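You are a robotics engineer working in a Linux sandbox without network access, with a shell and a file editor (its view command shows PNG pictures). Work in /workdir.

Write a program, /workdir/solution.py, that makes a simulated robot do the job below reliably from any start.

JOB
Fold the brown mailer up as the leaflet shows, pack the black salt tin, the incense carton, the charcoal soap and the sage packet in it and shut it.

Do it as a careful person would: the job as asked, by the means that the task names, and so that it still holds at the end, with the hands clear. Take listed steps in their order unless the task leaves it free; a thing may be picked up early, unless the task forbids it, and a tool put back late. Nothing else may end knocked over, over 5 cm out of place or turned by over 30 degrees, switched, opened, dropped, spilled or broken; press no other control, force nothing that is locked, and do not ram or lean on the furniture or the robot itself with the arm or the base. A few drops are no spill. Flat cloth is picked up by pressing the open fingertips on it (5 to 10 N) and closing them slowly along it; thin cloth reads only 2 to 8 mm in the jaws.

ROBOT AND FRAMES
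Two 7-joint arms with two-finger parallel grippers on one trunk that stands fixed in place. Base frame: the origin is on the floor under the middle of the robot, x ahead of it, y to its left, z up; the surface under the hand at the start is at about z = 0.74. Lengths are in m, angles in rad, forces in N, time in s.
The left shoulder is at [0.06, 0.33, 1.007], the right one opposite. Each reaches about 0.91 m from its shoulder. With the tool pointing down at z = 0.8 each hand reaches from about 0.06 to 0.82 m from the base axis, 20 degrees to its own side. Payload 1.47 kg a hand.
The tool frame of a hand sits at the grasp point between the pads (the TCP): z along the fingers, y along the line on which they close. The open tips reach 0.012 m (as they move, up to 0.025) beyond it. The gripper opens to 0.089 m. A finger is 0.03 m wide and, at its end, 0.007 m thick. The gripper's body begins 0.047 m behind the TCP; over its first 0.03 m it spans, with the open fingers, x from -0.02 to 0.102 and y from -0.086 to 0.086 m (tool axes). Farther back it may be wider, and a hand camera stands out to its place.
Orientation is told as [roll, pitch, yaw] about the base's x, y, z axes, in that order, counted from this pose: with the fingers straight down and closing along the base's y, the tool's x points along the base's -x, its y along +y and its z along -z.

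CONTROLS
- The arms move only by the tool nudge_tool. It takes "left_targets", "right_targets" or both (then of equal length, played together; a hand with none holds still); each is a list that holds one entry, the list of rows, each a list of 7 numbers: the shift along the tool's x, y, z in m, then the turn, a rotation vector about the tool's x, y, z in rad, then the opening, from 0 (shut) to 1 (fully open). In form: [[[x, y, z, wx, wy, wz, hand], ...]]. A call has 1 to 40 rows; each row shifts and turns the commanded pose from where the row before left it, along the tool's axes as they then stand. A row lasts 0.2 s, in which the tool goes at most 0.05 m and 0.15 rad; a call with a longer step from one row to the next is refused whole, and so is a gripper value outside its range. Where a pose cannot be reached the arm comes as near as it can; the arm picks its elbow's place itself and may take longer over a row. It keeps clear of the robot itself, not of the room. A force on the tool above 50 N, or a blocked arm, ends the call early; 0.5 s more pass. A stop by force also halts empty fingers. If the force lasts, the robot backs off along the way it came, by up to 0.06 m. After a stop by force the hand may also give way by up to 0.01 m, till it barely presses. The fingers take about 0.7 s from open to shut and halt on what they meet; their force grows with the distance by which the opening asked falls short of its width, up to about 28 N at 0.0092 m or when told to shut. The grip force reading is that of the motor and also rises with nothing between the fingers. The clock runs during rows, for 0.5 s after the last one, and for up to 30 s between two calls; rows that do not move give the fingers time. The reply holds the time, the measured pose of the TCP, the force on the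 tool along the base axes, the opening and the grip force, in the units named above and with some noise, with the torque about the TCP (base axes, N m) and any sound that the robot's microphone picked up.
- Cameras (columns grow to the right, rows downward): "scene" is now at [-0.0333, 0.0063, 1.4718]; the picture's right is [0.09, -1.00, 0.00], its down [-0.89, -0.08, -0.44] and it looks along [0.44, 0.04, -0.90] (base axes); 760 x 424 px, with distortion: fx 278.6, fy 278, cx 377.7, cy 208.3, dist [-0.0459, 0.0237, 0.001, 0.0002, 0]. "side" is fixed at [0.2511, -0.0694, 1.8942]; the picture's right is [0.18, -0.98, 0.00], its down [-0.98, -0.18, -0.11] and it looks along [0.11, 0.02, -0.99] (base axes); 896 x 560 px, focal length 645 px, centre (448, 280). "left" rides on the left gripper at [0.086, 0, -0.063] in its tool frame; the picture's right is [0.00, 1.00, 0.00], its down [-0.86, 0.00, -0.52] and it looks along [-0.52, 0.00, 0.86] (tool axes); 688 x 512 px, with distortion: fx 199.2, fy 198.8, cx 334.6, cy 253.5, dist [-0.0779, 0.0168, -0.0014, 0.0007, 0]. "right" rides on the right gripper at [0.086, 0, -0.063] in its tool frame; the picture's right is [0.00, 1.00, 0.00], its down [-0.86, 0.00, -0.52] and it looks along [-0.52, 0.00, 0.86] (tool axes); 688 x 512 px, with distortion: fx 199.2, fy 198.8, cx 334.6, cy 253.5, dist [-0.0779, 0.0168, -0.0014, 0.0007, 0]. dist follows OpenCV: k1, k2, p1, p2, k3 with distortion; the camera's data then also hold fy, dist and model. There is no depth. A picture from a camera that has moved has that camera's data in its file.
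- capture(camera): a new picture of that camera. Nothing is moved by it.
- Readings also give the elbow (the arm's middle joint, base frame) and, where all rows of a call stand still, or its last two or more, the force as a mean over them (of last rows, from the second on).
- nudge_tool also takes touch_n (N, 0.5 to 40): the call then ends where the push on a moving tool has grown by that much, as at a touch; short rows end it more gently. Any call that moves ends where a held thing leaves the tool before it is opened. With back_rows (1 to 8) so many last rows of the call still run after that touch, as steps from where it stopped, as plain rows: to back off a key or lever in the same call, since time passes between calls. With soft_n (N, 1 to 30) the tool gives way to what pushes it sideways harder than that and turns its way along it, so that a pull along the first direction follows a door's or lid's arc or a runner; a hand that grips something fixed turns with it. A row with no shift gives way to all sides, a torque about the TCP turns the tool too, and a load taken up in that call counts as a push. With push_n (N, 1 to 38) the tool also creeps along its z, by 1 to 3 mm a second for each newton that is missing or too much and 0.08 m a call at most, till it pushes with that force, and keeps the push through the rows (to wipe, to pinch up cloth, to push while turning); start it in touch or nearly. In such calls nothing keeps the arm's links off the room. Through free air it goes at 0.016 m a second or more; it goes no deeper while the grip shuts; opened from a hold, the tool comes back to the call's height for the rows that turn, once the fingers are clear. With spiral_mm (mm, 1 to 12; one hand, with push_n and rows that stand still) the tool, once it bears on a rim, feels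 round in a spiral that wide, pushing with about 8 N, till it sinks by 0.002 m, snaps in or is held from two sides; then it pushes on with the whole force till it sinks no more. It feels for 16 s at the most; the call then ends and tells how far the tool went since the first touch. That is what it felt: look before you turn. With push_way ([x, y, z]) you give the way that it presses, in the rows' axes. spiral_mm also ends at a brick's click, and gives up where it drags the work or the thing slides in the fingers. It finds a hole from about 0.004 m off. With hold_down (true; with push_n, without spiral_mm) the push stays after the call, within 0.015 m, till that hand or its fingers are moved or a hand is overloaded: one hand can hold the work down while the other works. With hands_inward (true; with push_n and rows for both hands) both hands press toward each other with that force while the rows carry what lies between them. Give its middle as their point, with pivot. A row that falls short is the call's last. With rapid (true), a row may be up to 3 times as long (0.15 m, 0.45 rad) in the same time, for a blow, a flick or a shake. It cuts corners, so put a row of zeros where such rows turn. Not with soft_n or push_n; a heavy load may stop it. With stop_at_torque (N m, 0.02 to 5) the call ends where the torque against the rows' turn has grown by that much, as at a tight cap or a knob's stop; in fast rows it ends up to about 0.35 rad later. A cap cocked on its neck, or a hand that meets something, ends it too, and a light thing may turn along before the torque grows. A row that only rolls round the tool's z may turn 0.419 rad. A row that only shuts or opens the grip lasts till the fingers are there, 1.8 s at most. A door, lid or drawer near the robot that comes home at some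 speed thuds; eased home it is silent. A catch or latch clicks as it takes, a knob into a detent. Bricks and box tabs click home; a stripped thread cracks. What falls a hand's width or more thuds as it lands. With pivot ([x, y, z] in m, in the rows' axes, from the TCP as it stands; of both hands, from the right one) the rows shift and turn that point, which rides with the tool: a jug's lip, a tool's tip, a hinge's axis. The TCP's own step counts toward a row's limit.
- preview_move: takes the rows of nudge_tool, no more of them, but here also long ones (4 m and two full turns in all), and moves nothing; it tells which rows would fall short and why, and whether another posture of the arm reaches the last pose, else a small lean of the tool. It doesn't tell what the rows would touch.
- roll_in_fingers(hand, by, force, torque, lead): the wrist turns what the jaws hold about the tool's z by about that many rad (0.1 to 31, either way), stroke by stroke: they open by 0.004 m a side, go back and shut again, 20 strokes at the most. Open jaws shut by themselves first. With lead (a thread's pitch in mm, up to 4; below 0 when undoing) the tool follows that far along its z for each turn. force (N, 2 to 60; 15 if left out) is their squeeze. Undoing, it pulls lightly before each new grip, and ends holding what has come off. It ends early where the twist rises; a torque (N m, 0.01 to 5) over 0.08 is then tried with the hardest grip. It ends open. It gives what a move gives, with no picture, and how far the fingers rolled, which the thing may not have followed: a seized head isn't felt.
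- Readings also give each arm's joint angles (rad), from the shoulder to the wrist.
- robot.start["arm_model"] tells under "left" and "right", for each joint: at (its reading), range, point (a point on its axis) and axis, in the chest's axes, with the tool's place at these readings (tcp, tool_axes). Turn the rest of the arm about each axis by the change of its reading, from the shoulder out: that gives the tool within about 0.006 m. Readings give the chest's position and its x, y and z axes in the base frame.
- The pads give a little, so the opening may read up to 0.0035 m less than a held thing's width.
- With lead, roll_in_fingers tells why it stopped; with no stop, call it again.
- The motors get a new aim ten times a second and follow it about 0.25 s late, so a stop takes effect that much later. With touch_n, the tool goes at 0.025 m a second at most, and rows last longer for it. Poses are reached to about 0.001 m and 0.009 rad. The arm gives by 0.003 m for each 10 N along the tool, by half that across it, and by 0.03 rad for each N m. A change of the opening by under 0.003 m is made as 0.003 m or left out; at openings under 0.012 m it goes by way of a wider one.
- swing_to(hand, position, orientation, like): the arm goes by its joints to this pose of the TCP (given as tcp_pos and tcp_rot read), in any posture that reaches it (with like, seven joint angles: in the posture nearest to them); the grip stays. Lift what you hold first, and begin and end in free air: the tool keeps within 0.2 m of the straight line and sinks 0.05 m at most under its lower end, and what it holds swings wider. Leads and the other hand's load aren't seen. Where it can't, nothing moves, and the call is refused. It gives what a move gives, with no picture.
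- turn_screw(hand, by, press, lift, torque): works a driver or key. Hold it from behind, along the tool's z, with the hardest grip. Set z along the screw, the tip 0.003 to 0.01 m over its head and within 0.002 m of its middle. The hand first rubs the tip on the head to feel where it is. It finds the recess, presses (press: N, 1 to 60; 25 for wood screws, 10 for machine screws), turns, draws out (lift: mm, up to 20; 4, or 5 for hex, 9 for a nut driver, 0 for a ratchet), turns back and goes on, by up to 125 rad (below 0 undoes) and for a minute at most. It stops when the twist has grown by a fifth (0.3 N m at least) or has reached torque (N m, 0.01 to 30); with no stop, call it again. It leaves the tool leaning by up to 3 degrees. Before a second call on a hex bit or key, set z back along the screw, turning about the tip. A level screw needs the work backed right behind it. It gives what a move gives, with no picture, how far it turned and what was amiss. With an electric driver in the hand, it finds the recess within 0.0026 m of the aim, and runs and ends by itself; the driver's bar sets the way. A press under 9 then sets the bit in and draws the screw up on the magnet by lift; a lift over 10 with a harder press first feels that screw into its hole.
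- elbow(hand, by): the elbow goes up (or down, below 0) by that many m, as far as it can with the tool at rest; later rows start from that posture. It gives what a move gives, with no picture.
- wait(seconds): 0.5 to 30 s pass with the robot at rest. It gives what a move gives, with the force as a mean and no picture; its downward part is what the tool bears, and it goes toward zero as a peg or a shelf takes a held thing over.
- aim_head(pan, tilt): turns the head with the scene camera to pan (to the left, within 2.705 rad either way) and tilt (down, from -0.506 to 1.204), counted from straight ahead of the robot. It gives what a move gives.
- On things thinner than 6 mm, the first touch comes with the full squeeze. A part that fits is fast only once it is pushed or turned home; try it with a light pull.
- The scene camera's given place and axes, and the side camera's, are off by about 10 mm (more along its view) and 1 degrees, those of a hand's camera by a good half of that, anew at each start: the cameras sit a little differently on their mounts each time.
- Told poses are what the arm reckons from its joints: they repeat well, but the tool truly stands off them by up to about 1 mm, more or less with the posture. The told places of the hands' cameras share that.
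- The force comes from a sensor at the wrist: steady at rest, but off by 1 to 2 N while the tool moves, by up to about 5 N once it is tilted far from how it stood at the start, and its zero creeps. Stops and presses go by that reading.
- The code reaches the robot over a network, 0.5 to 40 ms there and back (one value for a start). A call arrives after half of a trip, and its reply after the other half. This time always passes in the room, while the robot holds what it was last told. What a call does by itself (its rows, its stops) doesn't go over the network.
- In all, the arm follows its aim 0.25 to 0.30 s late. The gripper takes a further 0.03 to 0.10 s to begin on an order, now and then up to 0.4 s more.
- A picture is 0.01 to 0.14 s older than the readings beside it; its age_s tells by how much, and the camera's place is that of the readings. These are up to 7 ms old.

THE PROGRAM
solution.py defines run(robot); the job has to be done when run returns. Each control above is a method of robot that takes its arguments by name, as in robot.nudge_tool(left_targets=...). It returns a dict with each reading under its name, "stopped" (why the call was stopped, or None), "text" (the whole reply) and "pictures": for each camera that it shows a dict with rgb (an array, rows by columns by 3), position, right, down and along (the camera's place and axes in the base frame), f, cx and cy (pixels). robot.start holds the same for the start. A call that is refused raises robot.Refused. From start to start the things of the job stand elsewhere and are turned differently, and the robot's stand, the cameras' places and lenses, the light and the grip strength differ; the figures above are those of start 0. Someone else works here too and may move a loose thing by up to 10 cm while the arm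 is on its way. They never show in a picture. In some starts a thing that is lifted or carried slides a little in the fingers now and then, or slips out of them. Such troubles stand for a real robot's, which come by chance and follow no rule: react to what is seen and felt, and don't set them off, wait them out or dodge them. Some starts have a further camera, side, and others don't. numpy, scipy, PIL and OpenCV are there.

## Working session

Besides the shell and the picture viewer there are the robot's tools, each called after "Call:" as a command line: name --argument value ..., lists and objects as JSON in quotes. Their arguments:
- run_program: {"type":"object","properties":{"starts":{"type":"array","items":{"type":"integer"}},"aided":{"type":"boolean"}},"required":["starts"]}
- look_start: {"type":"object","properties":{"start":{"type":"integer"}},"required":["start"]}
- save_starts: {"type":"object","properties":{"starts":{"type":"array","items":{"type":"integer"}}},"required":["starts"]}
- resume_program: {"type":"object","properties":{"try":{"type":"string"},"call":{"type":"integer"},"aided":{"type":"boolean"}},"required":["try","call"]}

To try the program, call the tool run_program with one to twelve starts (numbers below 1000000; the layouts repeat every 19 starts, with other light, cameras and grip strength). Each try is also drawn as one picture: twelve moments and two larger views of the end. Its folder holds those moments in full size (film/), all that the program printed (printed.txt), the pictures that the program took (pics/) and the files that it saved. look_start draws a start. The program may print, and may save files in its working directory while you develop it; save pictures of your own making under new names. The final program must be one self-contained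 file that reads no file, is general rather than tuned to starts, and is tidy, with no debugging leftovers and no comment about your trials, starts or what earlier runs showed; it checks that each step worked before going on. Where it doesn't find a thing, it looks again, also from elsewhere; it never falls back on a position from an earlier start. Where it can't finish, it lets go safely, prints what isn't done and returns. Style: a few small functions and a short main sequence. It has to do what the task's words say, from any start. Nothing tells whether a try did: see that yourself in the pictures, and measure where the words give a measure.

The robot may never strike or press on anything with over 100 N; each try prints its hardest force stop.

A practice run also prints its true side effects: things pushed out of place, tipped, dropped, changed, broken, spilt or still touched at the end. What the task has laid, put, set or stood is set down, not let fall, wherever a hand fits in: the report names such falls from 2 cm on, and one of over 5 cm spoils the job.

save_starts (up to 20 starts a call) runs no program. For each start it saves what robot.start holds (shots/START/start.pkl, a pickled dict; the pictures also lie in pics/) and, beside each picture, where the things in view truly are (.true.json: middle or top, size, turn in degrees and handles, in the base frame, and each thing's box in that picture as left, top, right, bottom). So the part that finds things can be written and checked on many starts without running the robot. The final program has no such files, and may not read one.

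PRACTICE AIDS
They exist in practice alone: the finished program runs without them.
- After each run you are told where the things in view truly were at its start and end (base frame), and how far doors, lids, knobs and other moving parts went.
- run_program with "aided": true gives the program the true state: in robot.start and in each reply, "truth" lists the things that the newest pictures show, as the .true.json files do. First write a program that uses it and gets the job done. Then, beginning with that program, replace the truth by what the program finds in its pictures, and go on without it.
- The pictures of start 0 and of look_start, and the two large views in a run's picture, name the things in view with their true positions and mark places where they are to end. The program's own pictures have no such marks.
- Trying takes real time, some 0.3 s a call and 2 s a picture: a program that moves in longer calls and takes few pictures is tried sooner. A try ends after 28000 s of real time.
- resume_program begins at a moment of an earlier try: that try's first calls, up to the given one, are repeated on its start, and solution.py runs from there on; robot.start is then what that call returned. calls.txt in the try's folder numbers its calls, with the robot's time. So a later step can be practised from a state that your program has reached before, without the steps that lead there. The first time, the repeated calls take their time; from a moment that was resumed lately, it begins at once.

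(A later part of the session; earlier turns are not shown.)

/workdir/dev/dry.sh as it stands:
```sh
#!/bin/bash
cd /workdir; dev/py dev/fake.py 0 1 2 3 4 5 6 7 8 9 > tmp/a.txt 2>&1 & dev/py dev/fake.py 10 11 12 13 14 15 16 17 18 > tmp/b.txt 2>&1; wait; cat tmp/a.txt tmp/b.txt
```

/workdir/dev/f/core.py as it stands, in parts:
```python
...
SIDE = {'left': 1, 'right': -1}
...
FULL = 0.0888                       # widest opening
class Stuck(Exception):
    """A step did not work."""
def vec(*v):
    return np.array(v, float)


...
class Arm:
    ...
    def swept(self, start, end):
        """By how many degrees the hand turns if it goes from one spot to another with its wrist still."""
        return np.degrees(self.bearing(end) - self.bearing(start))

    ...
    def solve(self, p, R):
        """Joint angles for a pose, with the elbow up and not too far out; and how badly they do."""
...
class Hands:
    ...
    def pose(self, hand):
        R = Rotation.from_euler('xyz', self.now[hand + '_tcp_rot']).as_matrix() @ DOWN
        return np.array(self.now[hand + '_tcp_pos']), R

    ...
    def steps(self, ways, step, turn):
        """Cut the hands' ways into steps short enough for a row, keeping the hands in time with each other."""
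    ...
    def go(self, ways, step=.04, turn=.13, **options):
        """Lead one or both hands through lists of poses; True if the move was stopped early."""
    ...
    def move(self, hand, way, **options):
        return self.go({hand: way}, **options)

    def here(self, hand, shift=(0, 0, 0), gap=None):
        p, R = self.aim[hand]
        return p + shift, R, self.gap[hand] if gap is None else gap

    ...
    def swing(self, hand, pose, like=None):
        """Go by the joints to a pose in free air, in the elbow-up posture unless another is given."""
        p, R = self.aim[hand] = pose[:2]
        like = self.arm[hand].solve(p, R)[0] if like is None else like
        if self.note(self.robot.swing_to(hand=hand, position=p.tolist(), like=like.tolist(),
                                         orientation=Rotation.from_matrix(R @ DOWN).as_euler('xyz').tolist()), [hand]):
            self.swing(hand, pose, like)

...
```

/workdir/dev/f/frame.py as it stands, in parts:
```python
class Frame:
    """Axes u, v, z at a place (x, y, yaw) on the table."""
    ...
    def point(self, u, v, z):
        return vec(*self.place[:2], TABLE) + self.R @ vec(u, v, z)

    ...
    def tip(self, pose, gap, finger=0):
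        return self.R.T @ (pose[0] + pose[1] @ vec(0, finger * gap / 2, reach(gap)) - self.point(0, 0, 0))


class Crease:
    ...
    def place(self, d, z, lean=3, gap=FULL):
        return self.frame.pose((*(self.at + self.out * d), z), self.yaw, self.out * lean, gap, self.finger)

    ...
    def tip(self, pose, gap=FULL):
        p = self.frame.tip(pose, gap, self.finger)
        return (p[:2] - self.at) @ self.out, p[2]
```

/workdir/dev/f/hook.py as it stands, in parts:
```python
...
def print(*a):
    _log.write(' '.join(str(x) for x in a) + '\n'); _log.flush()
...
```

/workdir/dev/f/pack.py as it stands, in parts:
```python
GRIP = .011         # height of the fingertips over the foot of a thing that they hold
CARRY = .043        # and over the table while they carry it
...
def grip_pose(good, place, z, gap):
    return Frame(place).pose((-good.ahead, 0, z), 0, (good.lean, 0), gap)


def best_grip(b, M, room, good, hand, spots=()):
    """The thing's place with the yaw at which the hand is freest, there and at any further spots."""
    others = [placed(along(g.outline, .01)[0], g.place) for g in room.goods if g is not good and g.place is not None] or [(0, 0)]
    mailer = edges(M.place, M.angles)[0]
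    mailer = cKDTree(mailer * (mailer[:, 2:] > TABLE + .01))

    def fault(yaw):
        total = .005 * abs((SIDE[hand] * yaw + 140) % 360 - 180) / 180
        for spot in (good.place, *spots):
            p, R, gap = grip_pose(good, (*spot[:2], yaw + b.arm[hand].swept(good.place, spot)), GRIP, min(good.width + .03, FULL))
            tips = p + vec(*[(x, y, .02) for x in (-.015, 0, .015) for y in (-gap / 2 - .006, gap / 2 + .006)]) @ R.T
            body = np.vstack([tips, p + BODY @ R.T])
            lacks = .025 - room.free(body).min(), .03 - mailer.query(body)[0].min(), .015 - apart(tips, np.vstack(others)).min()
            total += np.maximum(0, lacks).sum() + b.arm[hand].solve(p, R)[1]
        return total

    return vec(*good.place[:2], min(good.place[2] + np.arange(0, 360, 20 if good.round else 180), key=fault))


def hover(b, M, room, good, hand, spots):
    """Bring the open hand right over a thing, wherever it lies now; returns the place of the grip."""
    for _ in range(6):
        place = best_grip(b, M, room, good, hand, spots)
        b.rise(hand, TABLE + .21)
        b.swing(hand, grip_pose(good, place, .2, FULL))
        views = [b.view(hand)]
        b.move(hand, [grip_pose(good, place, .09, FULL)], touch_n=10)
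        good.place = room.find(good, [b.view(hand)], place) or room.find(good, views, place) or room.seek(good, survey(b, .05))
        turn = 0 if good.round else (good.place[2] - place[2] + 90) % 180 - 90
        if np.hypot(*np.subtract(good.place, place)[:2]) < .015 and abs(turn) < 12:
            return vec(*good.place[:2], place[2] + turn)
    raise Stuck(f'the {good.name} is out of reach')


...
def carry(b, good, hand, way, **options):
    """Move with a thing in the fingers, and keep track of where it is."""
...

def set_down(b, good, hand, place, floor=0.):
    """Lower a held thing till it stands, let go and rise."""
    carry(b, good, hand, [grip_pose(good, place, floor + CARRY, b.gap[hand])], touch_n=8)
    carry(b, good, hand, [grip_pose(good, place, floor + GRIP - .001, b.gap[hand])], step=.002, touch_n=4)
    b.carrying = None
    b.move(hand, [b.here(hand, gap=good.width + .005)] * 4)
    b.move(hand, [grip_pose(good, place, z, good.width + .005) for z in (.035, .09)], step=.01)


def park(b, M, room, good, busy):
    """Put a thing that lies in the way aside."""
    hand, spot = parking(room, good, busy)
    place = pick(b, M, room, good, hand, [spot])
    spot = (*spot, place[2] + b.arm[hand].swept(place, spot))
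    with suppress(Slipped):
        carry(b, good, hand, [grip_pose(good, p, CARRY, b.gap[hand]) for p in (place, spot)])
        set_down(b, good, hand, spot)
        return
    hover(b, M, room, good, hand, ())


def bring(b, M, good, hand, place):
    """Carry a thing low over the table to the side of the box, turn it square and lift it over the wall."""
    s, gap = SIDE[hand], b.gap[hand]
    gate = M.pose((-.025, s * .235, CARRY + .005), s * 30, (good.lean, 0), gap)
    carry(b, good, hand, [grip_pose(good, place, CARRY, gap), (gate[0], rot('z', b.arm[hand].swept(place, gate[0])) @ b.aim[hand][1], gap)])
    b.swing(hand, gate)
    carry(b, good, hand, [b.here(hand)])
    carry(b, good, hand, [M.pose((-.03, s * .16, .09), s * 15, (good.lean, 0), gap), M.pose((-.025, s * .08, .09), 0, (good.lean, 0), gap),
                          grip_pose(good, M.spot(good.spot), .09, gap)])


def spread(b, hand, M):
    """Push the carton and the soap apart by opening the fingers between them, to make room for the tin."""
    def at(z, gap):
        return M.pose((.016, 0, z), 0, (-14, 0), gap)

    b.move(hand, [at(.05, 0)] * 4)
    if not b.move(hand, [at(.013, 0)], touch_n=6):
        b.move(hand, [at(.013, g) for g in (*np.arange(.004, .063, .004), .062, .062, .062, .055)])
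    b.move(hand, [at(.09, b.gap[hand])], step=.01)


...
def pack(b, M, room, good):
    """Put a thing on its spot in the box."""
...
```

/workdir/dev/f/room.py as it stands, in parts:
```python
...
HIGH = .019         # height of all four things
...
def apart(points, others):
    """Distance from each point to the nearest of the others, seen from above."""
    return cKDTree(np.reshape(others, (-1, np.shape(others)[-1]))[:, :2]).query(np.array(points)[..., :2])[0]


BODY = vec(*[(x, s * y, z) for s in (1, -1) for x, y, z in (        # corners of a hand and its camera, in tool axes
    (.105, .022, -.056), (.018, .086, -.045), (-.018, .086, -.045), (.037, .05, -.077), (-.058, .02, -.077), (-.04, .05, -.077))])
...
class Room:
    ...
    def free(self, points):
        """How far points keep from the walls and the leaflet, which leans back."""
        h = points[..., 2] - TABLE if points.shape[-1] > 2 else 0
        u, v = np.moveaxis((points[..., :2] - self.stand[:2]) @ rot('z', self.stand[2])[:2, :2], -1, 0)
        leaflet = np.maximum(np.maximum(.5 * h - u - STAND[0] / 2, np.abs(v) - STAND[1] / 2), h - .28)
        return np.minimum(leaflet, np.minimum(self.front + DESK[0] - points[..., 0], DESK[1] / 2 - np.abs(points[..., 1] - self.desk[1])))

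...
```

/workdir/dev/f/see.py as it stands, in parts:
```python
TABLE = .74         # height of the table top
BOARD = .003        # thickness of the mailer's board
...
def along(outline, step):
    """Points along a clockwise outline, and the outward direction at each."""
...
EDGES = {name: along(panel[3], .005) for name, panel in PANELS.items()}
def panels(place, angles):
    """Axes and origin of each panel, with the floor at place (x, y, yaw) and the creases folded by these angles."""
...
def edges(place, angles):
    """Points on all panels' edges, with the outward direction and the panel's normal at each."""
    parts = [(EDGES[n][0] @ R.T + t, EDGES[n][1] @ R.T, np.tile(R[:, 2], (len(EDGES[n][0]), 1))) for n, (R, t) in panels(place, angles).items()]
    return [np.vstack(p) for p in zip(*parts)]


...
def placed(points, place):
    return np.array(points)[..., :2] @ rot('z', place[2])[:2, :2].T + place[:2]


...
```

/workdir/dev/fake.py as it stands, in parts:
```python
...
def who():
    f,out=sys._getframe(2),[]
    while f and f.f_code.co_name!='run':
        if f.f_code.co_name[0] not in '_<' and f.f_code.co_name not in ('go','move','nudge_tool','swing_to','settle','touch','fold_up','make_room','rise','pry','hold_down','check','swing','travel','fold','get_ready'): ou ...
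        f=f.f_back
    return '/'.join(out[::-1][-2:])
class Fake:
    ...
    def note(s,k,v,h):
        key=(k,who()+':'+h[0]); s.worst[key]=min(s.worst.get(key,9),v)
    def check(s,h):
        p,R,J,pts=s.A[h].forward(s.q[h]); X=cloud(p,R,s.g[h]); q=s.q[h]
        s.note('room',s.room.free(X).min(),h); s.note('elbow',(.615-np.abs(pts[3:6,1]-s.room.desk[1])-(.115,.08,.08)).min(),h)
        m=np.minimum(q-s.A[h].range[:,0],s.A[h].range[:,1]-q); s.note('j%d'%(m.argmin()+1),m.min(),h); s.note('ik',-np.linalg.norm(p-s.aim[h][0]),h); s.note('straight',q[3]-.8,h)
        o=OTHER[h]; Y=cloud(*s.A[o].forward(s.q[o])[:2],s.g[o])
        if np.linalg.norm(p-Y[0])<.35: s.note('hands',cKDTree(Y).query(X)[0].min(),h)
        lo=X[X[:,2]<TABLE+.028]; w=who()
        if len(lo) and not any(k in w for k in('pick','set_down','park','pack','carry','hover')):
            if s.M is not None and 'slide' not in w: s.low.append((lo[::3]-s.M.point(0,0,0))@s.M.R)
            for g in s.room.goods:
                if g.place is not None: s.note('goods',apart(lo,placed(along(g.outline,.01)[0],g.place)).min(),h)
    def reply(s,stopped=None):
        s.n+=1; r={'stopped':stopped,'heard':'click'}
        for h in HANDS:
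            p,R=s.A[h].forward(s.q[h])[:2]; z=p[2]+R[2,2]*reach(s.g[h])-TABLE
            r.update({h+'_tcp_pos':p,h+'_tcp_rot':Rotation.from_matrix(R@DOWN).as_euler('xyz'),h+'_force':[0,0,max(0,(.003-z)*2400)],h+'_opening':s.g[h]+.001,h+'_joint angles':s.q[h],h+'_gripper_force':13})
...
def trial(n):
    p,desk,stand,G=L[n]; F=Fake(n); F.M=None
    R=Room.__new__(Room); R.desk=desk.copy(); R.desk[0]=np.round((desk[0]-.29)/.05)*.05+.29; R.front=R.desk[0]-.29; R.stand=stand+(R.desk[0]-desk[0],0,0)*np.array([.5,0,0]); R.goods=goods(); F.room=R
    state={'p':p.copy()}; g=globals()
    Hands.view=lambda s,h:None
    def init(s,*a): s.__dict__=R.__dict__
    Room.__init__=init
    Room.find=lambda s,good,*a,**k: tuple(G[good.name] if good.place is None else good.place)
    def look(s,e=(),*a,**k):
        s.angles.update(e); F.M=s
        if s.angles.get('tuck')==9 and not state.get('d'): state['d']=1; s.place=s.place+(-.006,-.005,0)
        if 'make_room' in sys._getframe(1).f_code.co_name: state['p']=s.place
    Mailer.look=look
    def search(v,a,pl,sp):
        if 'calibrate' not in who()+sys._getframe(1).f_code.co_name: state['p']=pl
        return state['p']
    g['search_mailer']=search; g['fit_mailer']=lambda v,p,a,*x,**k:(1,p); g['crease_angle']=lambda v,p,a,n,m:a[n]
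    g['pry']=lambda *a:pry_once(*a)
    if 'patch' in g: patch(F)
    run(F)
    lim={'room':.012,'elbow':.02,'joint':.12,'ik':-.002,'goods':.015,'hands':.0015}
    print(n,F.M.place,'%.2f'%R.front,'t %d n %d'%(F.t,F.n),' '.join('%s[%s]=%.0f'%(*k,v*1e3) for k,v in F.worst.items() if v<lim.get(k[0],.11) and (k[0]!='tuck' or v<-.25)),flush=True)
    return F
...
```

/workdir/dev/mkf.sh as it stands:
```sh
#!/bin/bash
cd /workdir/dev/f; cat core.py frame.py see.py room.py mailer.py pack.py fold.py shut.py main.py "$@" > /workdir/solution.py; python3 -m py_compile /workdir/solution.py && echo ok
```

```bash
cd /workdir; dev/py dev/calls.py 076_start0 568 591 lj | cut -c1-170; dev/py dev/calls.py 076_start4 483 508 lj | cut -c1-170; grep -n "^57[5-9]\|^58" runs/076_start0/calls.txt | cut -c1-200
```

```text
568 pick nu |l tip[247.2 219.    4.1] g48 F[ 0.3 -0.4  0.4] q[ 0.08  0.57 -0.04  1.93 -0.38  0.49 -1.99]
569 travel nu |l tip[-29.7 239.1  47.8] g48 F[ 0.6 -0.4  0.1] q[ 0.04 -0.3  -0.08  2.92 -0.58  0.4  -1.79]
570 swing sw |l tip[-27.  234.4  47.9] g48 F[ 0.5 -0.5  0.4] q[-0.04 -0.34 -0.04  3.02  0.08  0.21 -2.8 ]
571 travel nu |l tip[-27.1 234.3  47.8] g48 F[ 0.3 -0.3  0.3] q[-0.04 -0.34 -0.04  3.02  0.08  0.21 -2.8 ]
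572 travel nu |l tip[15.9 -0.8 90.3] g48 F[0.8 0.2 0.1] q[ 0.12 -0.17  0.48  2.65 -0.16  0.42 -2.43]
  look 574 [ 0.334  0.032 39.   ] {'lid': 5, 'back': 91, 'tuck': 9, 'left back ear': 90, 'left rim': 91, 'left lining': 89, 'left wall': 90, 'right back ear': 90}
576 carry nu |l tip[18.6 -2.8 49.5] g48 F[2.1 0.1 3.5] q[ 0.16  0.11  0.72  2.45 -0.53  0.67 -1.16]
577 carry nu |l tip[19.2 -2.6 49.5] g48 F[ 1.5 -0.3  2.3] q[ 0.16  0.11  0.72  2.45 -0.54  0.67 -1.16]
578 set_down nu |l tip[18.9 -1.5 50.4] g54 F[ 1.7 -1.9  2.6] q[ 0.16  0.1   0.72  2.45 -0.53  0.67 -1.16]
579 set_down nu |l tip[15.  -0.3 90.1] g54 F[ 0.  -0.8  0.2] q[ 0.17 -0.02  0.75  2.44 -0.37  0.77 -1.28]
580 travel nu |l tip[15.1 -0.1 99.1] g54 F[ 0.  -0.4  0.4] q[ 0.17 -0.05  0.74  2.43 -0.34  0.79 -1.31]
581 swing sw |l tip[  8.4  36.9 111.7] g54 F[ 0.4 -0.6  0.5] q[ 0.23 -0.24  0.69  2.55 -0.11  0.79 -1.48]
582 swing sw |l tip[  2.2  73.7 124.2] g54 F[-0.1 -0.7  0.4] q[ 0.29 -0.44  0.64  2.66  0.08  0.84 -1.64]
583 swing sw |l tip[ -4.6 111.3 137.8] g54 F[ 0.  -0.4  0.4] q[ 0.39 -0.62  0.54  2.74  0.18  0.95 -1.72]
584 swing sw |l tip[-10.5 147.2 150.5] g54 F[ 0.5 -0.7  0.5] q[ 0.47 -0.79  0.45  2.81  0.23  1.08 -1.77]
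585 swing sw |l tip[-17.6 184.8 163.1] g54 F[ 0.1 -0.5  0.8] q[ 0.51 -1.    0.39  2.87  0.26  1.24 -1.82]
586 swing sw |l tip[-24.3 220.8 177.6] g54 F[ 0.4 -0.8  0.4] q[ 0.51 -1.2   0.34  2.9   0.28  1.42 -1.86]
588 let_go nu |l tip[-24.4 220.7 179.2] g62 F[ 0.3 -0.5  0.4] q[ 0.51 -1.2   0.34  2.9   0.28  1.42 -1.86]
589 touch nu |l tip[-27.4 221.3 278.3] g62 F[ 0.2 -0.5  0.6] q[ 0.47 -1.12  0.26  2.59  0.2   1.65 -1.86]
590 let_go nu |l tip[-27.4 221.3 278.1] g62 F[ 0.4 -0.5  0.5] q[ 0.47 -1.12  0.26  2.59  0.2   1.65 -1.86]
591 touch nu |l tip[-27.5 221.2 278.1] g62 F[ 0.3 -0.5  0.4] q[ 0.47 -1.12  0.26  2.59  0.2   1.65 -1.86]
483 pick nu |l tip[205.5 250.9   5.9] g36 F[-0.5 -0.5  0. ] q[ 0.13  0.55 -0.    1.89 -0.2   0.76 -1.12]
484 travel nu |l tip[-30.  235.7  47.4] g36 F[-0.5 -0.7 -0.7] q[ 0.19 -0.19  0.08  2.75 -0.2   0.64 -1.11]
485 swing sw |l tip[-25.9 231.8  47.9] g36 F[-0.7 -0.5 -0.7] q[ 0.14 -0.3   0.08  2.91 -0.02  0.4  -2.37]
486 travel nu |l tip[-26.1 232.   47.6] g36 F[-0.7 -0.5 -0.7] q[ 0.14 -0.3   0.08  2.91 -0.02  0.39 -2.37]
487 travel nu |l tip[ 4.5 28.  89.9] g36 F[-0.7 -0.3 -0.9] q[ 0.4  -0.02  0.3   2.46 -0.15  0.6  -2.32]
  look 489 [ 0.336 -0.024 44.   ] {'lid': 5, 'back': 91, 'tuck': 9, 'left back ear': 90, 'left rim': 92, 'left lining': 88, 'left wall': 90, 'right back ear': 90}
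491 carry nu |l tip[ 4.8 31.5 47.4] g36 F[-0.5  0.2 -0.8] q[ 0.56  0.12  0.4   2.41 -0.31  0.66 -1.18]
492 carry nu |l tip[ 4.4 31.3 45.2] g36 F[-0.9  1.3  1.6] q[ 0.56  0.12  0.4   2.41 -0.31  0.65 -1.18]
493 set_down nu |l tip[ 4.4 31.6 45.9] g41 F[-0.8 -0.  -0.5] q[ 0.56  0.13  0.4   2.4  -0.31  0.67 -1.17]
494 set_down nu |l tip[ 5.2 32.3 91.1] g41 F[-0.9  0.1 -0.4] q[ 0.55  0.02  0.42  2.37 -0.2   0.8  -1.25]
495 travel nu |l tip[ 5.  31.7 95.6] g41 F[-1.  -0.  -0.4] q[ 0.55  0.01  0.42  2.36 -0.2   0.81 -1.26]
496 swing sw |l tip[  0.4  63.9 109.4] g41 F[-1.1  0.1 -0.3] q[ 0.56 -0.13  0.42  2.46 -0.09  0.83 -1.33]
497 swing sw |l tip[ -4.3  97.1 122.5] g41 F[-1.1 -0.1 -0.3] q[ 0.6  -0.28  0.4   2.56  0.02  0.87 -1.4 ]
498 swing sw |l tip[ -9.4 130.  135.7] g41 F[-1.1 -0.2 -0.2] q[ 0.27 -0.54  0.74  2.62  0.33  0.98 -1.63]
499 swing sw |l tip[-14.1 162.2 148.2] g41 F[-0.9  0.3 -0.4] q[ 0.21 -0.78  0.79  2.68  0.52  1.13 -1.78]
500 swing sw |l tip[-18.4 195.2 162.3] g41 F[-1.5 -0.2 -0.2] q[ 0.21 -0.99  0.76  2.72  0.6   1.3  -1.85]
501 swing sw |l tip[-23.8 228.1 175.8] g41 F[-0.7  0.1 -0.5] q[ 0.13 -1.26  0.76  2.75  0.7   1.55 -1.97]
502 swing sw |l tip[-28.6 260.8 188.8] g41 F[-1.1 -0.2 -0.4] q[ 0.19 -1.4   0.66  2.78  0.66  1.68 -1.96]
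503 travel nu |l tip[-28.5 260.9 200.6] g89 F[-1.  -0.  -0.4] q[ 0.19 -1.39  0.66  2.78  0.65  1.68 -1.96]
504 swing sw |l tip[-29.8 261.1 200.2] g89 F[-0.9  0.2 -0.3] q[ 0.18 -1.4   0.67  2.77  0.66  1.69 -1.52]
505 let_go nu |l tip[-29.9 261.2 200.1] g89 F[-0.8  0.3 -0.2] q[ 0.18 -1.4   0.67  2.77  0.66  1.7  -1.52]
506 touch nu |l tip[-30.  261.5 300.5] g89 F[-0.8 -0.  -0.1] q[ 0.1  -1.26  0.5   2.48  0.49  1.85 -1.51]
507 let_go nu |l tip[-30.1 261.6 300.3] g89 F[-0.8 -0.  -0.1] q[ 0.1  -1.26  0.5   2.48  0.49  1.85 -1.51]
508 touch nu |l tip[-30.1 261.6 300.3] g89 F[-0.9  0.1 -0.1] q[ 0.1  -1.26  0.5   2.48  0.49  1.85 -1.51]
58:58 82.0 s nudge_tool
575:575 954.1 s capture
576:576 959.4 s nudge_tool
577:577 960.4 s nudge_tool
578:578 962.0 s nudge_tool
579:579 964.1 s nudge_tool
580:580 964.9 s nudge_tool
581:581 966.0 s swing_to
582:582 967.0 s swing_to
583:583 967.9 s swing_to
584:584 968.9 s swing_to
585:585 969.9 s swing_to
586:586 970.9 s swing_to
587:587 972.3 s nudge_tool
588:588 976.8 s nudge_tool
589:589 978.0 s nudge_tool
```

View /workdir/runs/076_start4/film.png

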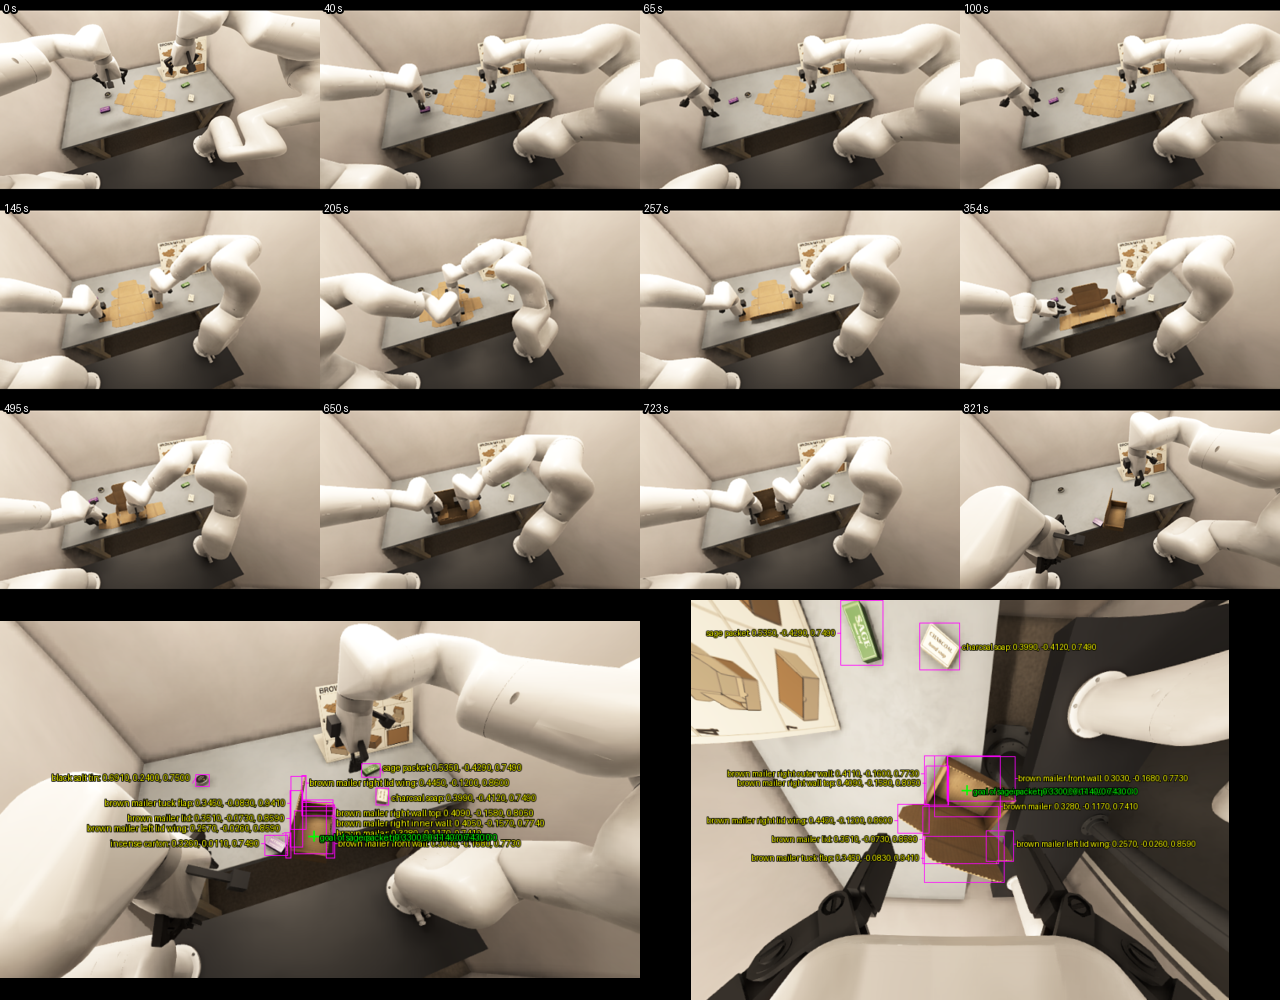

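```bash
cd /workdir; python3 - <<'E'
p='dev/f/pack.py'; s=open(p).read()
a=s.index('def best_grip'); c=s.index('def hover')
s=s[:a]+'''def cramped(M, room, points):
    """By how much these points of a hand come too near the walls, the leaflet or the mailer's upright parts."""
    mailer = edges(M.place, M.angles)[0]
    near = cKDTree(mailer * (mailer[:, 2:] > TABLE + .01)).query(points)[0].min()
    return max(0, .025 - room.free(points).min()) + max(0, .03 - near)


def best_grip(b, M, room, good, hand, spots=()):
    """The thing's place with the yaw at which the hand is freest, there and at any further spots."""
    others = [placed(along(g.outline, .01)[0], g.place) for g in room.goods if g is not good and g.place is not None] or [(0, 0)]

    def fault(yaw):
        total = .005 * abs((SIDE[hand] * yaw + 140) % 360 - 180) / 180
        for spot in (good.place, *spots):
            p, R, gap = grip_pose(good, (*spot[:2], yaw + b.arm[hand].swept(good.place, spot)), GRIP, min(good.width + .03, FULL))
            tips = p + vec(*[(x, y, .02) for x in (-.015, 0, .015) for y in (-gap / 2 - .006, gap / 2 + .006)]) @ R.T
            total += cramped(M, room, np.vstack([tips, p + BODY @ R.T])) + max(0, .015 - apart(tips, np.vstack(others)).min())
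            total += b.arm[hand].solve(p, R)[1]
        return total

    return vec(*good.place[:2], min(good.place[2] + np.arange(0, 360, 20 if good.round else 180), key=fault))


'''+s[c:]
a=s.index('def set_down'); c=s.index('def park')
s=s[:a]+'''def set_down(b, good, hand, place, floor=0.):
    """Lower a held thing till it stands, let go and rise; False if it is caught too high up to be let go."""
    carry(b, good, hand, [grip_pose(good, place, floor + CARRY, b.gap[hand])], touch_n=8)
    carry(b, good, hand, [grip_pose(good, place, floor + GRIP - .001, b.gap[hand])], step=.002, touch_n=4)
    if Frame(place).tip(b.pose(hand), good.width)[2] > floor + GRIP + HIGH + .004:
        return False
    b.carrying = None
    b.move(hand, [b.here(hand, gap=good.width + .005)] * 4)
    b.move(hand, [grip_pose(good, place, z, good.width + .005) for z in (.035, .09)], step=.01)
    return True


'''+s[c:]
s=s.replace('''        set_down(b, good, hand, spot)
        return
''','''        if not set_down(b, good, hand, spot):
            raise Stuck(f'the {good.name} could not be put aside')
        return
''')
a=s.index('def bring'); c=s.index('def spread')
s=s[:a]+'''def bring(b, M, room, good, hand, place):
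    """Carry a thing low over the table and round the lid to the side of the box, turn it square and lift it over the wall."""
    s, gap = SIDE[hand], b.gap[hand]
    gate = M.pose((-.025, s * .255, CARRY + .005), s * 30, (good.lean, 0), gap)
    first, last = grip_pose(good, place, CARRY, gap), vec(*M.spot((-.025, s * .255))[:2])

    def route(via):
        return [first] + [grip_pose(good, (*p[:2], place[2] + b.arm[hand].swept(place, p)), CARRY, gap) for p in (via, last)]

    def fault(via):
        body = np.vstack([p + BODY @ R.T for (p, R, _), in b.steps({hand: route(via)}, .02, .13)])
        return cramped(M, room, body) + .02 * apart([place[:2], last], [via]).sum()

    carry(b, good, hand, route(min([last] + [M.spot((u, s * v)) for u in (.03, .07, .12, .2) for v in (.26, .29, .32)], key=fault)))
    b.swing(hand, gate)
    carry(b, good, hand, [b.here(hand)])
    carry(b, good, hand, [M.pose((-.03, s * .16, .09), s * 15, (good.lean, 0), gap), M.pose((-.025, s * .08, .09), 0, (good.lean, 0), gap),
                          grip_pose(good, M.spot(good.spot), .09, gap)])


def put_in(b, M, good, hand):
    """From over the box, set a thing down on its spot."""
    for _ in range(3):
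        M.look()
        carry(b, good, hand, [grip_pose(good, M.spot(good.spot), .09, b.gap[hand])])
        if set_down(b, good, hand, M.spot(good.spot), BOARD):
            return
        carry(b, good, hand, [b.here(hand, (0, 0, .04))])
    raise Stuck(f'the {good.name} does not go into the box')


'''+s[c:]
s=s.replace('''            bring(b, M, good, hand, place)
            M.look()
            set_down(b, good, hand, M.spot(good.spot), BOARD)
''','''            bring(b, M, room, good, hand, place)
            put_in(b, M, good, hand)
''')
open(p,'w').write(s)
p='dev/fake.py'; s=open(p).read()
s=s.replace('''        lo=X[X[:,2]<TABLE+.028]; w=who()
''','''        lo=X[X[:,2]<TABLE+.028]; w=who()
        if s.M is not None and s.M.angles.get('right lining')==90 and any(k in w for k in ('pack','pick','bring','put_in','hover')):
            if not hasattr(s,'tree'):
                E=[]
                for n,(Q,t) in panels(s.M.place,s.M.angles).items():
                    e=EDGES[n][0]; E+=[(e.mean(0)+(e-e.mean(0))*k)@Q.T+t for k in (1,.8,.6,.4,.2)]
                s.tree=cKDTree(np.vstack(E))
            if np.abs(s.M.R.T@(p-s.M.point(0,0,0)))[:2].max()>.1: s.note('box',s.tree.query(X)[0].min(),h)
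''').replace("'hands':.0015}","'hands':.0015,'box':.02}")
open(p,'w').write(s)
E
dev/dry.sh
```

```text
0 [0.39 0.12 0.  ] 0.20 t 801 n 467 room[survey:r]=5 j4[front_wall:l]=100 j4[front_ear:l]=22 room[back_ear:r]=7 j7[roll_in:l]=102 box[pack/home:l]=5
1 [0.38 0.04 0.  ] 0.30 t 818 n 483 j4[bring/carry:l]=104 j4[pack/bring:l]=92 box[pack/home:l]=3
2 [0.38 0.04 0.  ] 0.20 t 821 n 483 j4[bring/carry:l]=104 j4[pack/bring:l]=93 box[pack/home:l]=3
3 [0.38 0.03 0.  ] 0.20 t 796 n 467 j4[bring/carry:l]=104 j4[pack/bring:l]=92 box[pack/home:l]=3
4 [0.38 0.04 0.  ] 0.30 t 829 n 486 elbow[back_ear:l]=9 elbow[back_ear/home:l]=10 j4[bring/carry:l]=104 j4[pack/bring:l]=93 box[pack/home:l]=3
5 [0.39 0.07 0.  ] 0.20 t 813 n 483 box[pack/home:l]=4
6 [0.38 0.04 0.  ] 0.20 t 770 n 454 j4[bring/carry:l]=105 box[bring/carry:l]=14 j4[pack/bring:l]=93 box[pack/bring:l]=19 box[pack/home:l]=3 j4[pack/pick:r]=77 j4[bring/carry:r]=82
7 [0.38 0.04 0.  ] 0.30 t 861 n 515 j4[bring/carry:l]=104 j4[pack/bring:l]=93 box[pack/home:l]=3
8 [0.37 0.02 0.  ] 0.20 t 797 n 467 j7[front_wall:l]=75 j4[bring/carry:l]=80 j4[pack/bring:l]=66 box[pack/home:l]=3
9 [0.38 0.04 0.  ] 0.20 t 791 n 467 j4[bring/carry:l]=103 j4[pack/bring:l]=92 box[pack/home:l]=3
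10 [0.38 0.04 0.  ] 0.25 t 887 n 516 tuck[front_wall/home:l]=-335 elbow[back_ear:l]=8 elbow[back_ear/home:l]=9 j4[bring/carry:l]=103 j4[pack/bring:l]=92 box[pack/home:l]=3
11 [0.38 0.04 0.  ] 0.30 t 845 n 499 j4[bring/carry:l]=103 j4[pack/bring:l]=92 box[pack/home:l]=3
12 [0.38 0.04 0.  ] 0.30 t 817 n 483 j4[bring/carry:l]=104 j4[pack/bring:l]=92 box[pack/home:l]=3
13 [0.4  0.08 0.  ] 0.25 t 813 n 483 box[bring/carry:l]=16 box[pack/home:l]=5
14 [0.38 0.04 0.  ] 0.20 t 840 n 491 elbow[survey:l]=11 elbow[set_down/carry:l]=15 tuck[front_wall/home:l]=-300 elbow[back_ear:l]=7 elbow[back_ear/home:l]=8 elbow[pack/pick:l]=15 j4[bring/carry:l]=103 j4[pack/bring:l]=92 box[pack/home:l]=3 box[bring/carry:r]=13 box[pack/bring:r]=16
15 [0.38 0.05 0.  ] 0.25 t 841 n 499 j4[bring/carry:l]=87 j4[pack/bring:l]=87 box[pack/home:l]=3
16 [0.4  0.08 0.  ] 0.30 t 871 n 513 box[pack/home:l]=5
17 [0.38 0.05 0.  ] 0.25 t 789 n 467 j4[bring/carry:l]=91 j4[pack/bring:l]=87 box[pack/home:l]=3
18 [0.38 0.04 0.  ] 0.25 t 842 n 497 box[bring/carry:l]=14 j4[bring/carry:l]=104 j4[pack/bring:l]=92 box[pack/home:l]=3
```

```bash
cd /workdir; python3 - <<'E'
p='dev/f/pack.py'; s=open(p).read()
s=s.replace('''                spread(b, hand, M)
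''','''                spread(b, hand, M)
            b.move(hand, [b.here(hand, M.R @ vec(-.025, 0, .025))])
''')
open(p,'w').write(s)
E
dev/py dev/fake.py 4 | cut -c1-250; dev/mkf.sh hook.py
```

```text
4 [0.38 0.04 0.  ] 0.30 t 828 n 486 elbow[back_ear:l]=9 elbow[back_ear/home:l]=10 j4[bring/carry:l]=104 j4[pack/bring:l]=93 box[pack/home:l]=15
ok
```

Call:
run_program --starts '[0,4]' --aided true

```text
start 0: the program ran to its end; ended at 1067 s after 647 calls; force stops 0; side effects: none; picture: runs/077_start0/film.png
truly, at the start (base frame, m): brown mailer middle [0.389, -0.002, 0.741], turned -90.0 degrees; black salt tin middle [0.355, 0.302, 0.749], turned -117.0 degrees; brown mailer inside top [0.393, -0.002, 0.743], turned -90.0 degrees; incense carton middle [0.323, 0.426, 0.749], turned -26.0 degrees; charcoal soap middle [0.357, -0.302, 0.749], turned -95.0 degrees; sage packet middle [0.313, -0.397, 0.749], turned 138.0 degrees; leaflet middle [0.595, -0.393, 0.873], turned -77.0 degrees; brown mailer right lid wing middle [0.563, -0.107, 0.741], turned to 0.0 degrees (shut 90.0, open 0.0); brown mailer right back ear middle [0.475, -0.117, 0.741], turned to 0.0 degrees (shut 90.0, open 0.0); brown mailer right inner wall middle [0.389, -0.196, 0.741], turned to 0.0 degrees (shut 90.0, open 0.0); brown mailer right wall top middle [0.389, -0.162, 0.741], turned to 0.0 degrees (shut 90.0, open 0.0); brown mailer left inner wall middle [0.389, 0.192, 0.741], turned to 0.0 degrees (shut 90.0, open 0.0); brown mailer left wall top middle [0.389, 0.158, 0.741], turned to 0.0 degrees (shut 90.0, open 0.0); brown mailer left outer wall middle [0.389, 0.123, 0.741], turned to -0.0 degrees (shut 90.0, open 0.0); brown mailer right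 outer wall middle [0.389, -0.127, 0.741], turned to -0.0 degrees (shut 90.0, open 0.0); brown mailer left back ear middle [0.475, 0.113, 0.741], turned to 0.0 degrees (shut 90.0, open 0.0)
truly, at the end (base frame, m): brown mailer middle [0.388, 0.138, 0.741], turned -93.0 degrees; black salt tin middle [0.4, 0.141, 0.752], turned -153.0 degrees; brown mailer inside top [0.392, 0.138, 0.743], turned -93.0 degrees; incense carton middle [0.406, 0.198, 0.752], turned -4.0 degrees; charcoal soap middle [0.403, 0.079, 0.752], turned 0.0 degrees; sage packet middle [0.355, 0.139, 0.752], turned -94.0 degrees; brown mailer left lid wing middle [0.42, 0.22, 0.858], turned to 85.5 degrees (shut 90.0, open 0.0); brown mailer tuck flap middle [0.429, 0.136, 0.941], turned to 7.1 degrees (shut 90.0, open 0.0); brown mailer right lid wing middle [0.432, 0.031, 0.859], turned to 6.1 degrees (shut 90.0, open 0.0); brown mailer left wall top middle [0.392, 0.228, 0.804], turned to 93.3 degrees (shut 90.0, open 0.0); brown mailer lid middle [0.439, 0.136, 0.859], turned to 3.6 degrees (shut 90.0, open 0.0); brown mailer left front ear middle [0.361, 0.229, 0.772], turned to 89.5 degrees (shut 90.0, open 0.0); brown mailer left inner wall middle [0.392, 0.224, 0.773], turned to 86.1 degrees (shut 90.0, open 0.0); brown mailer left outer wall middle [0.392, 0.231, 0.773], turned to 89.6 degrees (shut 90.0, open 0.0); brown mailer left back ear middle [0.423, 0.226, 0.771], turned to 89.5 degrees (shut 90.0, open 0.0); brown mailer front wall middle [0.332, 0.14, 0.773], turned to 90.0 degrees (shut 90.0, open 0.0)
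truly, parts that move: brown mailer right lid wing turns from 90 (shut) to 0 (open) degrees: 0 at the start, -1.5 to 12.1 on the way, 6.1 at the end; brown mailer right back ear turns from 90 (shut) to 0 (open) degrees: 0 at the start, -1.8 to 132.1 on the way, 89.5 at the end; brown mailer right inner wall turns from 90 (shut) to 0 (open) degrees: 0 at the start, 0 to 99.1 on the way, 85.8 at the end; brown mailer right wall top turns from 90 (shut) to 0 (open) degrees: 0 at the start, -0.3 to 99.3 on the way, 93.5 at the end; brown mailer left inner wall turns from 90 (shut) to 0 (open) degrees: 0 at the start, 0 to 103.8 on the way, 86.1 at the end; brown mailer left wall top turns from 90 (shut) to 0 (open) degrees: 0 at the start, -0.2 to 98 on the way, 93.3 at the end; brown mailer left outer wall turns from 90 (shut) to 0 (open) degrees: -0 at the start, -0 to 91.3 on the way, 89.6 at the end; brown mailer right outer wall turns from 90 (shut) to 0 (open) degrees: -0 at the start, -0 to 91.3 on the way, 89.6 at the end

start 4: the program ran to its end; ended at 844 s after 520 calls; force stops 0; side effects: none; picture: runs/077_start4/film.png
truly, at the start (base frame, m): brown mailer middle [0.477, -0.071, 0.741], turned -116.0 degrees; black salt tin middle [0.622, 0.19, 0.749], turned 125.0 degrees; brown mailer inside top [0.481, -0.073, 0.743], turned -116.0 degrees; incense carton middle [0.492, 0.218, 0.749], turned -90.0 degrees; charcoal soap middle [0.399, -0.412, 0.749], turned 147.0 degrees; sage packet middle [0.535, -0.429, 0.749], turned 103.0 degrees; brown mailer left front ear middle [0.451, 0.071, 0.741], turned to -0.0 degrees (shut 90.0, open 0.0); brown mailer left outer wall middle [0.533, 0.041, 0.741], turned to -0.0 degrees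 (shut 90.0, open 0.0); brown mailer left wall top middle [0.548, 0.072, 0.741], turned to 0.0 degrees (shut 90.0, open 0.0); brown mailer left inner wall middle [0.564, 0.103, 0.741], turned to 0.0 degrees (shut 90.0, open 0.0); brown mailer front wall middle [0.399, -0.032, 0.741], turned to 0.0 degrees (shut 90.0, open 0.0); brown mailer left back ear middle [0.606, -0.006, 0.741], turned to 0.0 degrees (shut 90.0, open 0.0); brown mailer right inner wall middle [0.391, -0.245, 0.741], turned to 0.0 degrees (shut 90.0, open 0.0); brown mailer right wall top middle [0.407, -0.214, 0.741], turned to 0.0 degrees (shut 90.0, open 0.0); brown mailer back wall middle [0.557, -0.11, 0.741], turned to -0.0 degrees (shut 90.0, open 0.0); brown mailer right outer wall middle [0.422, -0.183, 0.741], turned to -0.0 degrees (shut 90.0, open 0.0)
truly, at the end (base frame, m): brown mailer middle [0.394, 0.034, 0.741], turned -90.0 degrees; black salt tin middle [0.689, 0.239, 0.75], turned 122.0 degrees; brown mailer inside top [0.398, 0.034, 0.743], turned -90.0 degrees; incense carton middle [0.6, 0.299, 0.749], turned -79.0 degrees; charcoal soap middle [0.399, -0.412, 0.749], turned 147.0 degrees; sage packet middle [0.535, -0.429, 0.749], turned 103.0 degrees; brown mailer left wall top middle [0.394, 0.125, 0.804], turned to 91.1 degrees (shut 90.0, open 0.0); brown mailer left lid wing middle [0.452, 0.139, 0.86], turned to -1.3 degrees (shut 90.0, open 0.0); brown mailer right lid wing middle [0.451, -0.071, 0.86], turned to -1.0 degrees (shut 90.0, open 0.0); brown mailer left outer wall middle [0.394, 0.128, 0.773], turned to 89.6 degrees (shut 90.0, open 0.0); brown mailer left inner wall middle [0.394, 0.121, 0.773], turned to 88.2 degrees (shut 90.0, open 0.0); brown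 mailer left front ear middle [0.362, 0.125, 0.772], turned to 89.5 degrees (shut 90.0, open 0.0); brown mailer left back ear middle [0.426, 0.124, 0.772], turned to 89.5 degrees (shut 90.0, open 0.0); brown mailer tuck flap middle [0.445, 0.034, 0.942], turned to 9.9 degrees (shut 90.0, open 0.0); brown mailer lid middle [0.451, 0.034, 0.859], turned to 1.8 degrees (shut 90.0, open 0.0); brown mailer right inner wall middle [0.393, -0.137, 0.802], turned to 19.5 degrees (shut 90.0, open 0.0)
truly, parts that move: brown mailer left front ear turns from 90 (shut) to 0 (open) degrees: -0 at the start, -10.4 to 129 on the way, 89.5 at the end; brown mailer left outer wall turns from 90 (shut) to 0 (open) degrees: -0 at the start, -0 to 91.2 on the way, 89.6 at the end; brown mailer left wall top turns from 90 (shut) to 0 (open) degrees: 0 at the start, -0.2 to 99.4 on the way, 91.1 at the end; brown mailer left inner wall turns from 90 (shut) to 0 (open) degrees: 0 at the start, 0 to 99.4 on the way, 88.2 at the end; brown mailer front wall turns from 90 (shut) to 0 (open) degrees: 0 at the start, 0 to 139.9 on the way, 90.4 at the end; brown mailer left back ear turns from 90 (shut) to 0 (open) degrees: 0 at the start, -1.2 to 136.6 on the way, 89.5 at the end; brown mailer right inner wall turns from 90 (shut) to 0 (open) degrees: 0 at the start, 0 to 41.9 on the way, 19.5 at the end; brown mailer right wall top turns from 90 (shut) to 0 (open) degrees: 0 at the start, -0.3 to 15.9 on the way, 5.1 at the end
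```

```bash
cd /workdir; cat > dev/q.sh <<'E'
#!/bin/bash
# short log: drop routine lines
cd /workdir/runs; n=$(ls -d [0-9]* | sort | tail -1 | cut -d_ -f1)
for d in ${1:-$n}_start${2:-*}; do echo "== $d"; python3 - $d/log.txt <<'P'
import sys,re
for l in open(sys.argv[1]):
    l=l.rstrip()
    m=re.search(r'e ?\[ *([-\d. e+]+)\]',l)
    if m and not l.startswith('Stopped') and '#' not in l:
        v=[abs(float(x)) for x in m[1].split()]
        odd=[k for k,a,b in re.findall(r'(\w+)=(-?\d+)/(-?\d+)',l) if abs(int(a)-int(b))>8 and k!='rw']
        if (v[0]<2.6 and v[1]<2.6 and v[2]<(3.1 if 'find' in l else 1.1)) and not odd: continue
    if re.search(r'crease (front 77|back 75|.* ear 82|.* wall 47|.* wing 87|lid 68|lid 90)$',l) or 'calibrate' in l or 'held ' in l[:10] or ' pick ' in l: continue
    print(l[:200].replace("{'left': ",'').replace("'right': ",'').replace('; the commanded pose is now the measured one',''))
P
done
E
chmod +x dev/q.sh; dev/q.sh
```

```text
== 077_start0
18 find black salt tin e [-0.9 -3.2  0. ]
work (array([0.4 , 0.13, 0.  ]), array([0.4 , 0.13, 0.  ])) desk [ 0.49 -0.03  0.  ] stand [ 0.595 -0.388 14.   ]
77 slide (0, 0.195), (0, -0.195)} [ 0.388 -0.002  0.057] [0.4  0.13 0.  ]
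94 slide (0, 0.195), (0, -0.195)} [ 0.372  0.034 -0.267] [0.4  0.13 0.  ]
111 slide (0, 0.195), (0, -0.195)} [ 0.382  0.058 -0.401] [0.4  0.13 0.  ]
128 slide (0, 0.195), (0, -0.195)} [ 0.398  0.109 -0.454] [0.4  0.13 0.  ]
  #436 lock: heard: click, click
  #462 lock: heard: click, click
  #541 bring/carry/travel: stopped in row 11 (right hand): the held thing left the tool
545 inside sage packet False
551 find sage packet e [ 0.8 -3.2 -1. ]
  SHORT 646 let_go right [0.422 0.004 0.885] [-3.4  6.3  0. ] [0.559, -0.003, 0.143, 2.466, 1.78, 0.382, 0.693]
Stopped: the right wing is caught. Not done: shut the mailer.
== 077_start4
work (array([0.44, 0.04, 0.  ]), array([0.39, 0.04, 0.  ])) desk [ 0.59 -0.13  0.  ] stand [ 0.735 -0.478  2.   ]
50 find black salt tin e [-2.8 -3.6  0. ]
93 slide (0, 0.195), (0, -0.195)} [  0.478  -0.072 -26.407] [0.44 0.04 0.  ]
113 slide (0, 0.195), (0, -0.195)} [  0.475  -0.053 -22.55 ] [0.44 0.04 0.  ]
132 slide (0, 0.195), (0, -0.195)} [ 0.453  0.033 -4.883] [0.44 0.04 0.  ]
219 slide (0, 0.195), (0, -0.195)} [ 0.448  0.04  -1.719] [0.39 0.04 0.  ]
  #464 roll_in: heard: click, click
  SHORT 475 lock left [0.378 0.127 0.832] [ -5.    2.2 -12.2] [0.34, -0.065, 0.23, 2.543, 0.017, 0.681, -2.597]
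  SHORT 476 lock left [0.377 0.128 0.768] [ -6.3   2.4 -11.7] [0.339, 0.124, 0.222, 2.576, -0.07, 0.464, -2.531]
  SHORT 477 lock left [0.377 0.127 0.768] [ -5.9   2.5 -11.9] [0.337, 0.12, 0.223, 2.581, -0.063, 0.454, -2.536]
  SHORT 480 lock left [0.377 0.127 0.768] [ -5.7   2.5 -11.8] [0.339, 0.122, 0.223, 2.58, -0.077, 0.457, -2.52]
  SHORT 488 lock left [0.378 0.128 0.833] [ -5.    2.8 -11.5] [0.332, -0.072, 0.237, 2.548, 0.021, 0.675, -2.601]
  SHORT 489 lock left [0.377 0.128 0.768] [ -5.8   3.  -11.5] [0.33, 0.12, 0.229, 2.581, -0.07, 0.457, -2.531]
  SHORT 490 lock left [0.378 0.128 0.769] [ -5.    3.1 -11.5] [0.33, 0.12, 0.229, 2.58, -0.07, 0.457, -2.532]
  SHORT 493 lock left [0.377 0.128 0.769] [ -5.6   3.6 -11. ] [0.328, 0.117, 0.23, 2.583, -0.066, 0.456, -2.536]
  SHORT 501 lock left [0.378 0.127 0.833] [ -5.1   2.3 -12. ] [0.325, -0.07, 0.244, 2.548, 0.03, 0.674, -2.609]
  SHORT 502 lock left [0.377 0.128 0.768] [ -5.8   2.9 -11.7] [0.323, 0.12, 0.236, 2.581, -0.061, 0.456, -2.543]
  SHORT 503 lock left [0.377 0.128 0.768] [ -5.4   2.8 -11.6] [0.321, 0.119, 0.237, 2.581, -0.059, 0.454, -2.545]
  SHORT 506 lock left [0.377 0.128 0.768] [ -5.8   3.  -11.4] [0.321, 0.119, 0.237, 2.583, -0.066, 0.454, -2.536]
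  SHORT 514 lock left [0.378 0.128 0.833] [ -4.6   2.6 -11.7] [0.316, -0.072, 0.25, 2.548, 0.033, 0.674, -2.615]
  SHORT 515 lock left [0.377 0.128 0.768] [ -5.9   3.  -11.6] [0.316, 0.12, 0.241, 2.583, -0.058, 0.454, -2.546]
  SHORT 516 lock left [0.377 0.128 0.768] [ -5.6   2.9 -11.7] [0.319, 0.12, 0.239, 2.58, -0.073, 0.457, -2.531]
  SHORT 517 let_go left [0.377 0.128 0.768] [ -5.7   2.9 -11.6] [0.319, 0.119, 0.239, 2.581, -0.073, 0.457, -2.531]
  SHORT 518 let_go/touch left [0.378 0.127 0.868] [ -5.2   2.3 -12.1] [0.323, -0.155, 0.246, 2.512, 0.047, 0.792, -2.621]
  SHORT 520 let_go/touch right [ 0.389 -0.057  0.901] [-1.1 -2.  -7.7] [0.391, -0.079, 0.309, 2.332, 0.005, 0.855, 2.278]
Stopped: the left wall did not lock. Not done: fold the mailer, pack the incense carton, pack the charcoal soap, pack the sage packet, pack the black salt tin, shut the mailer.
```

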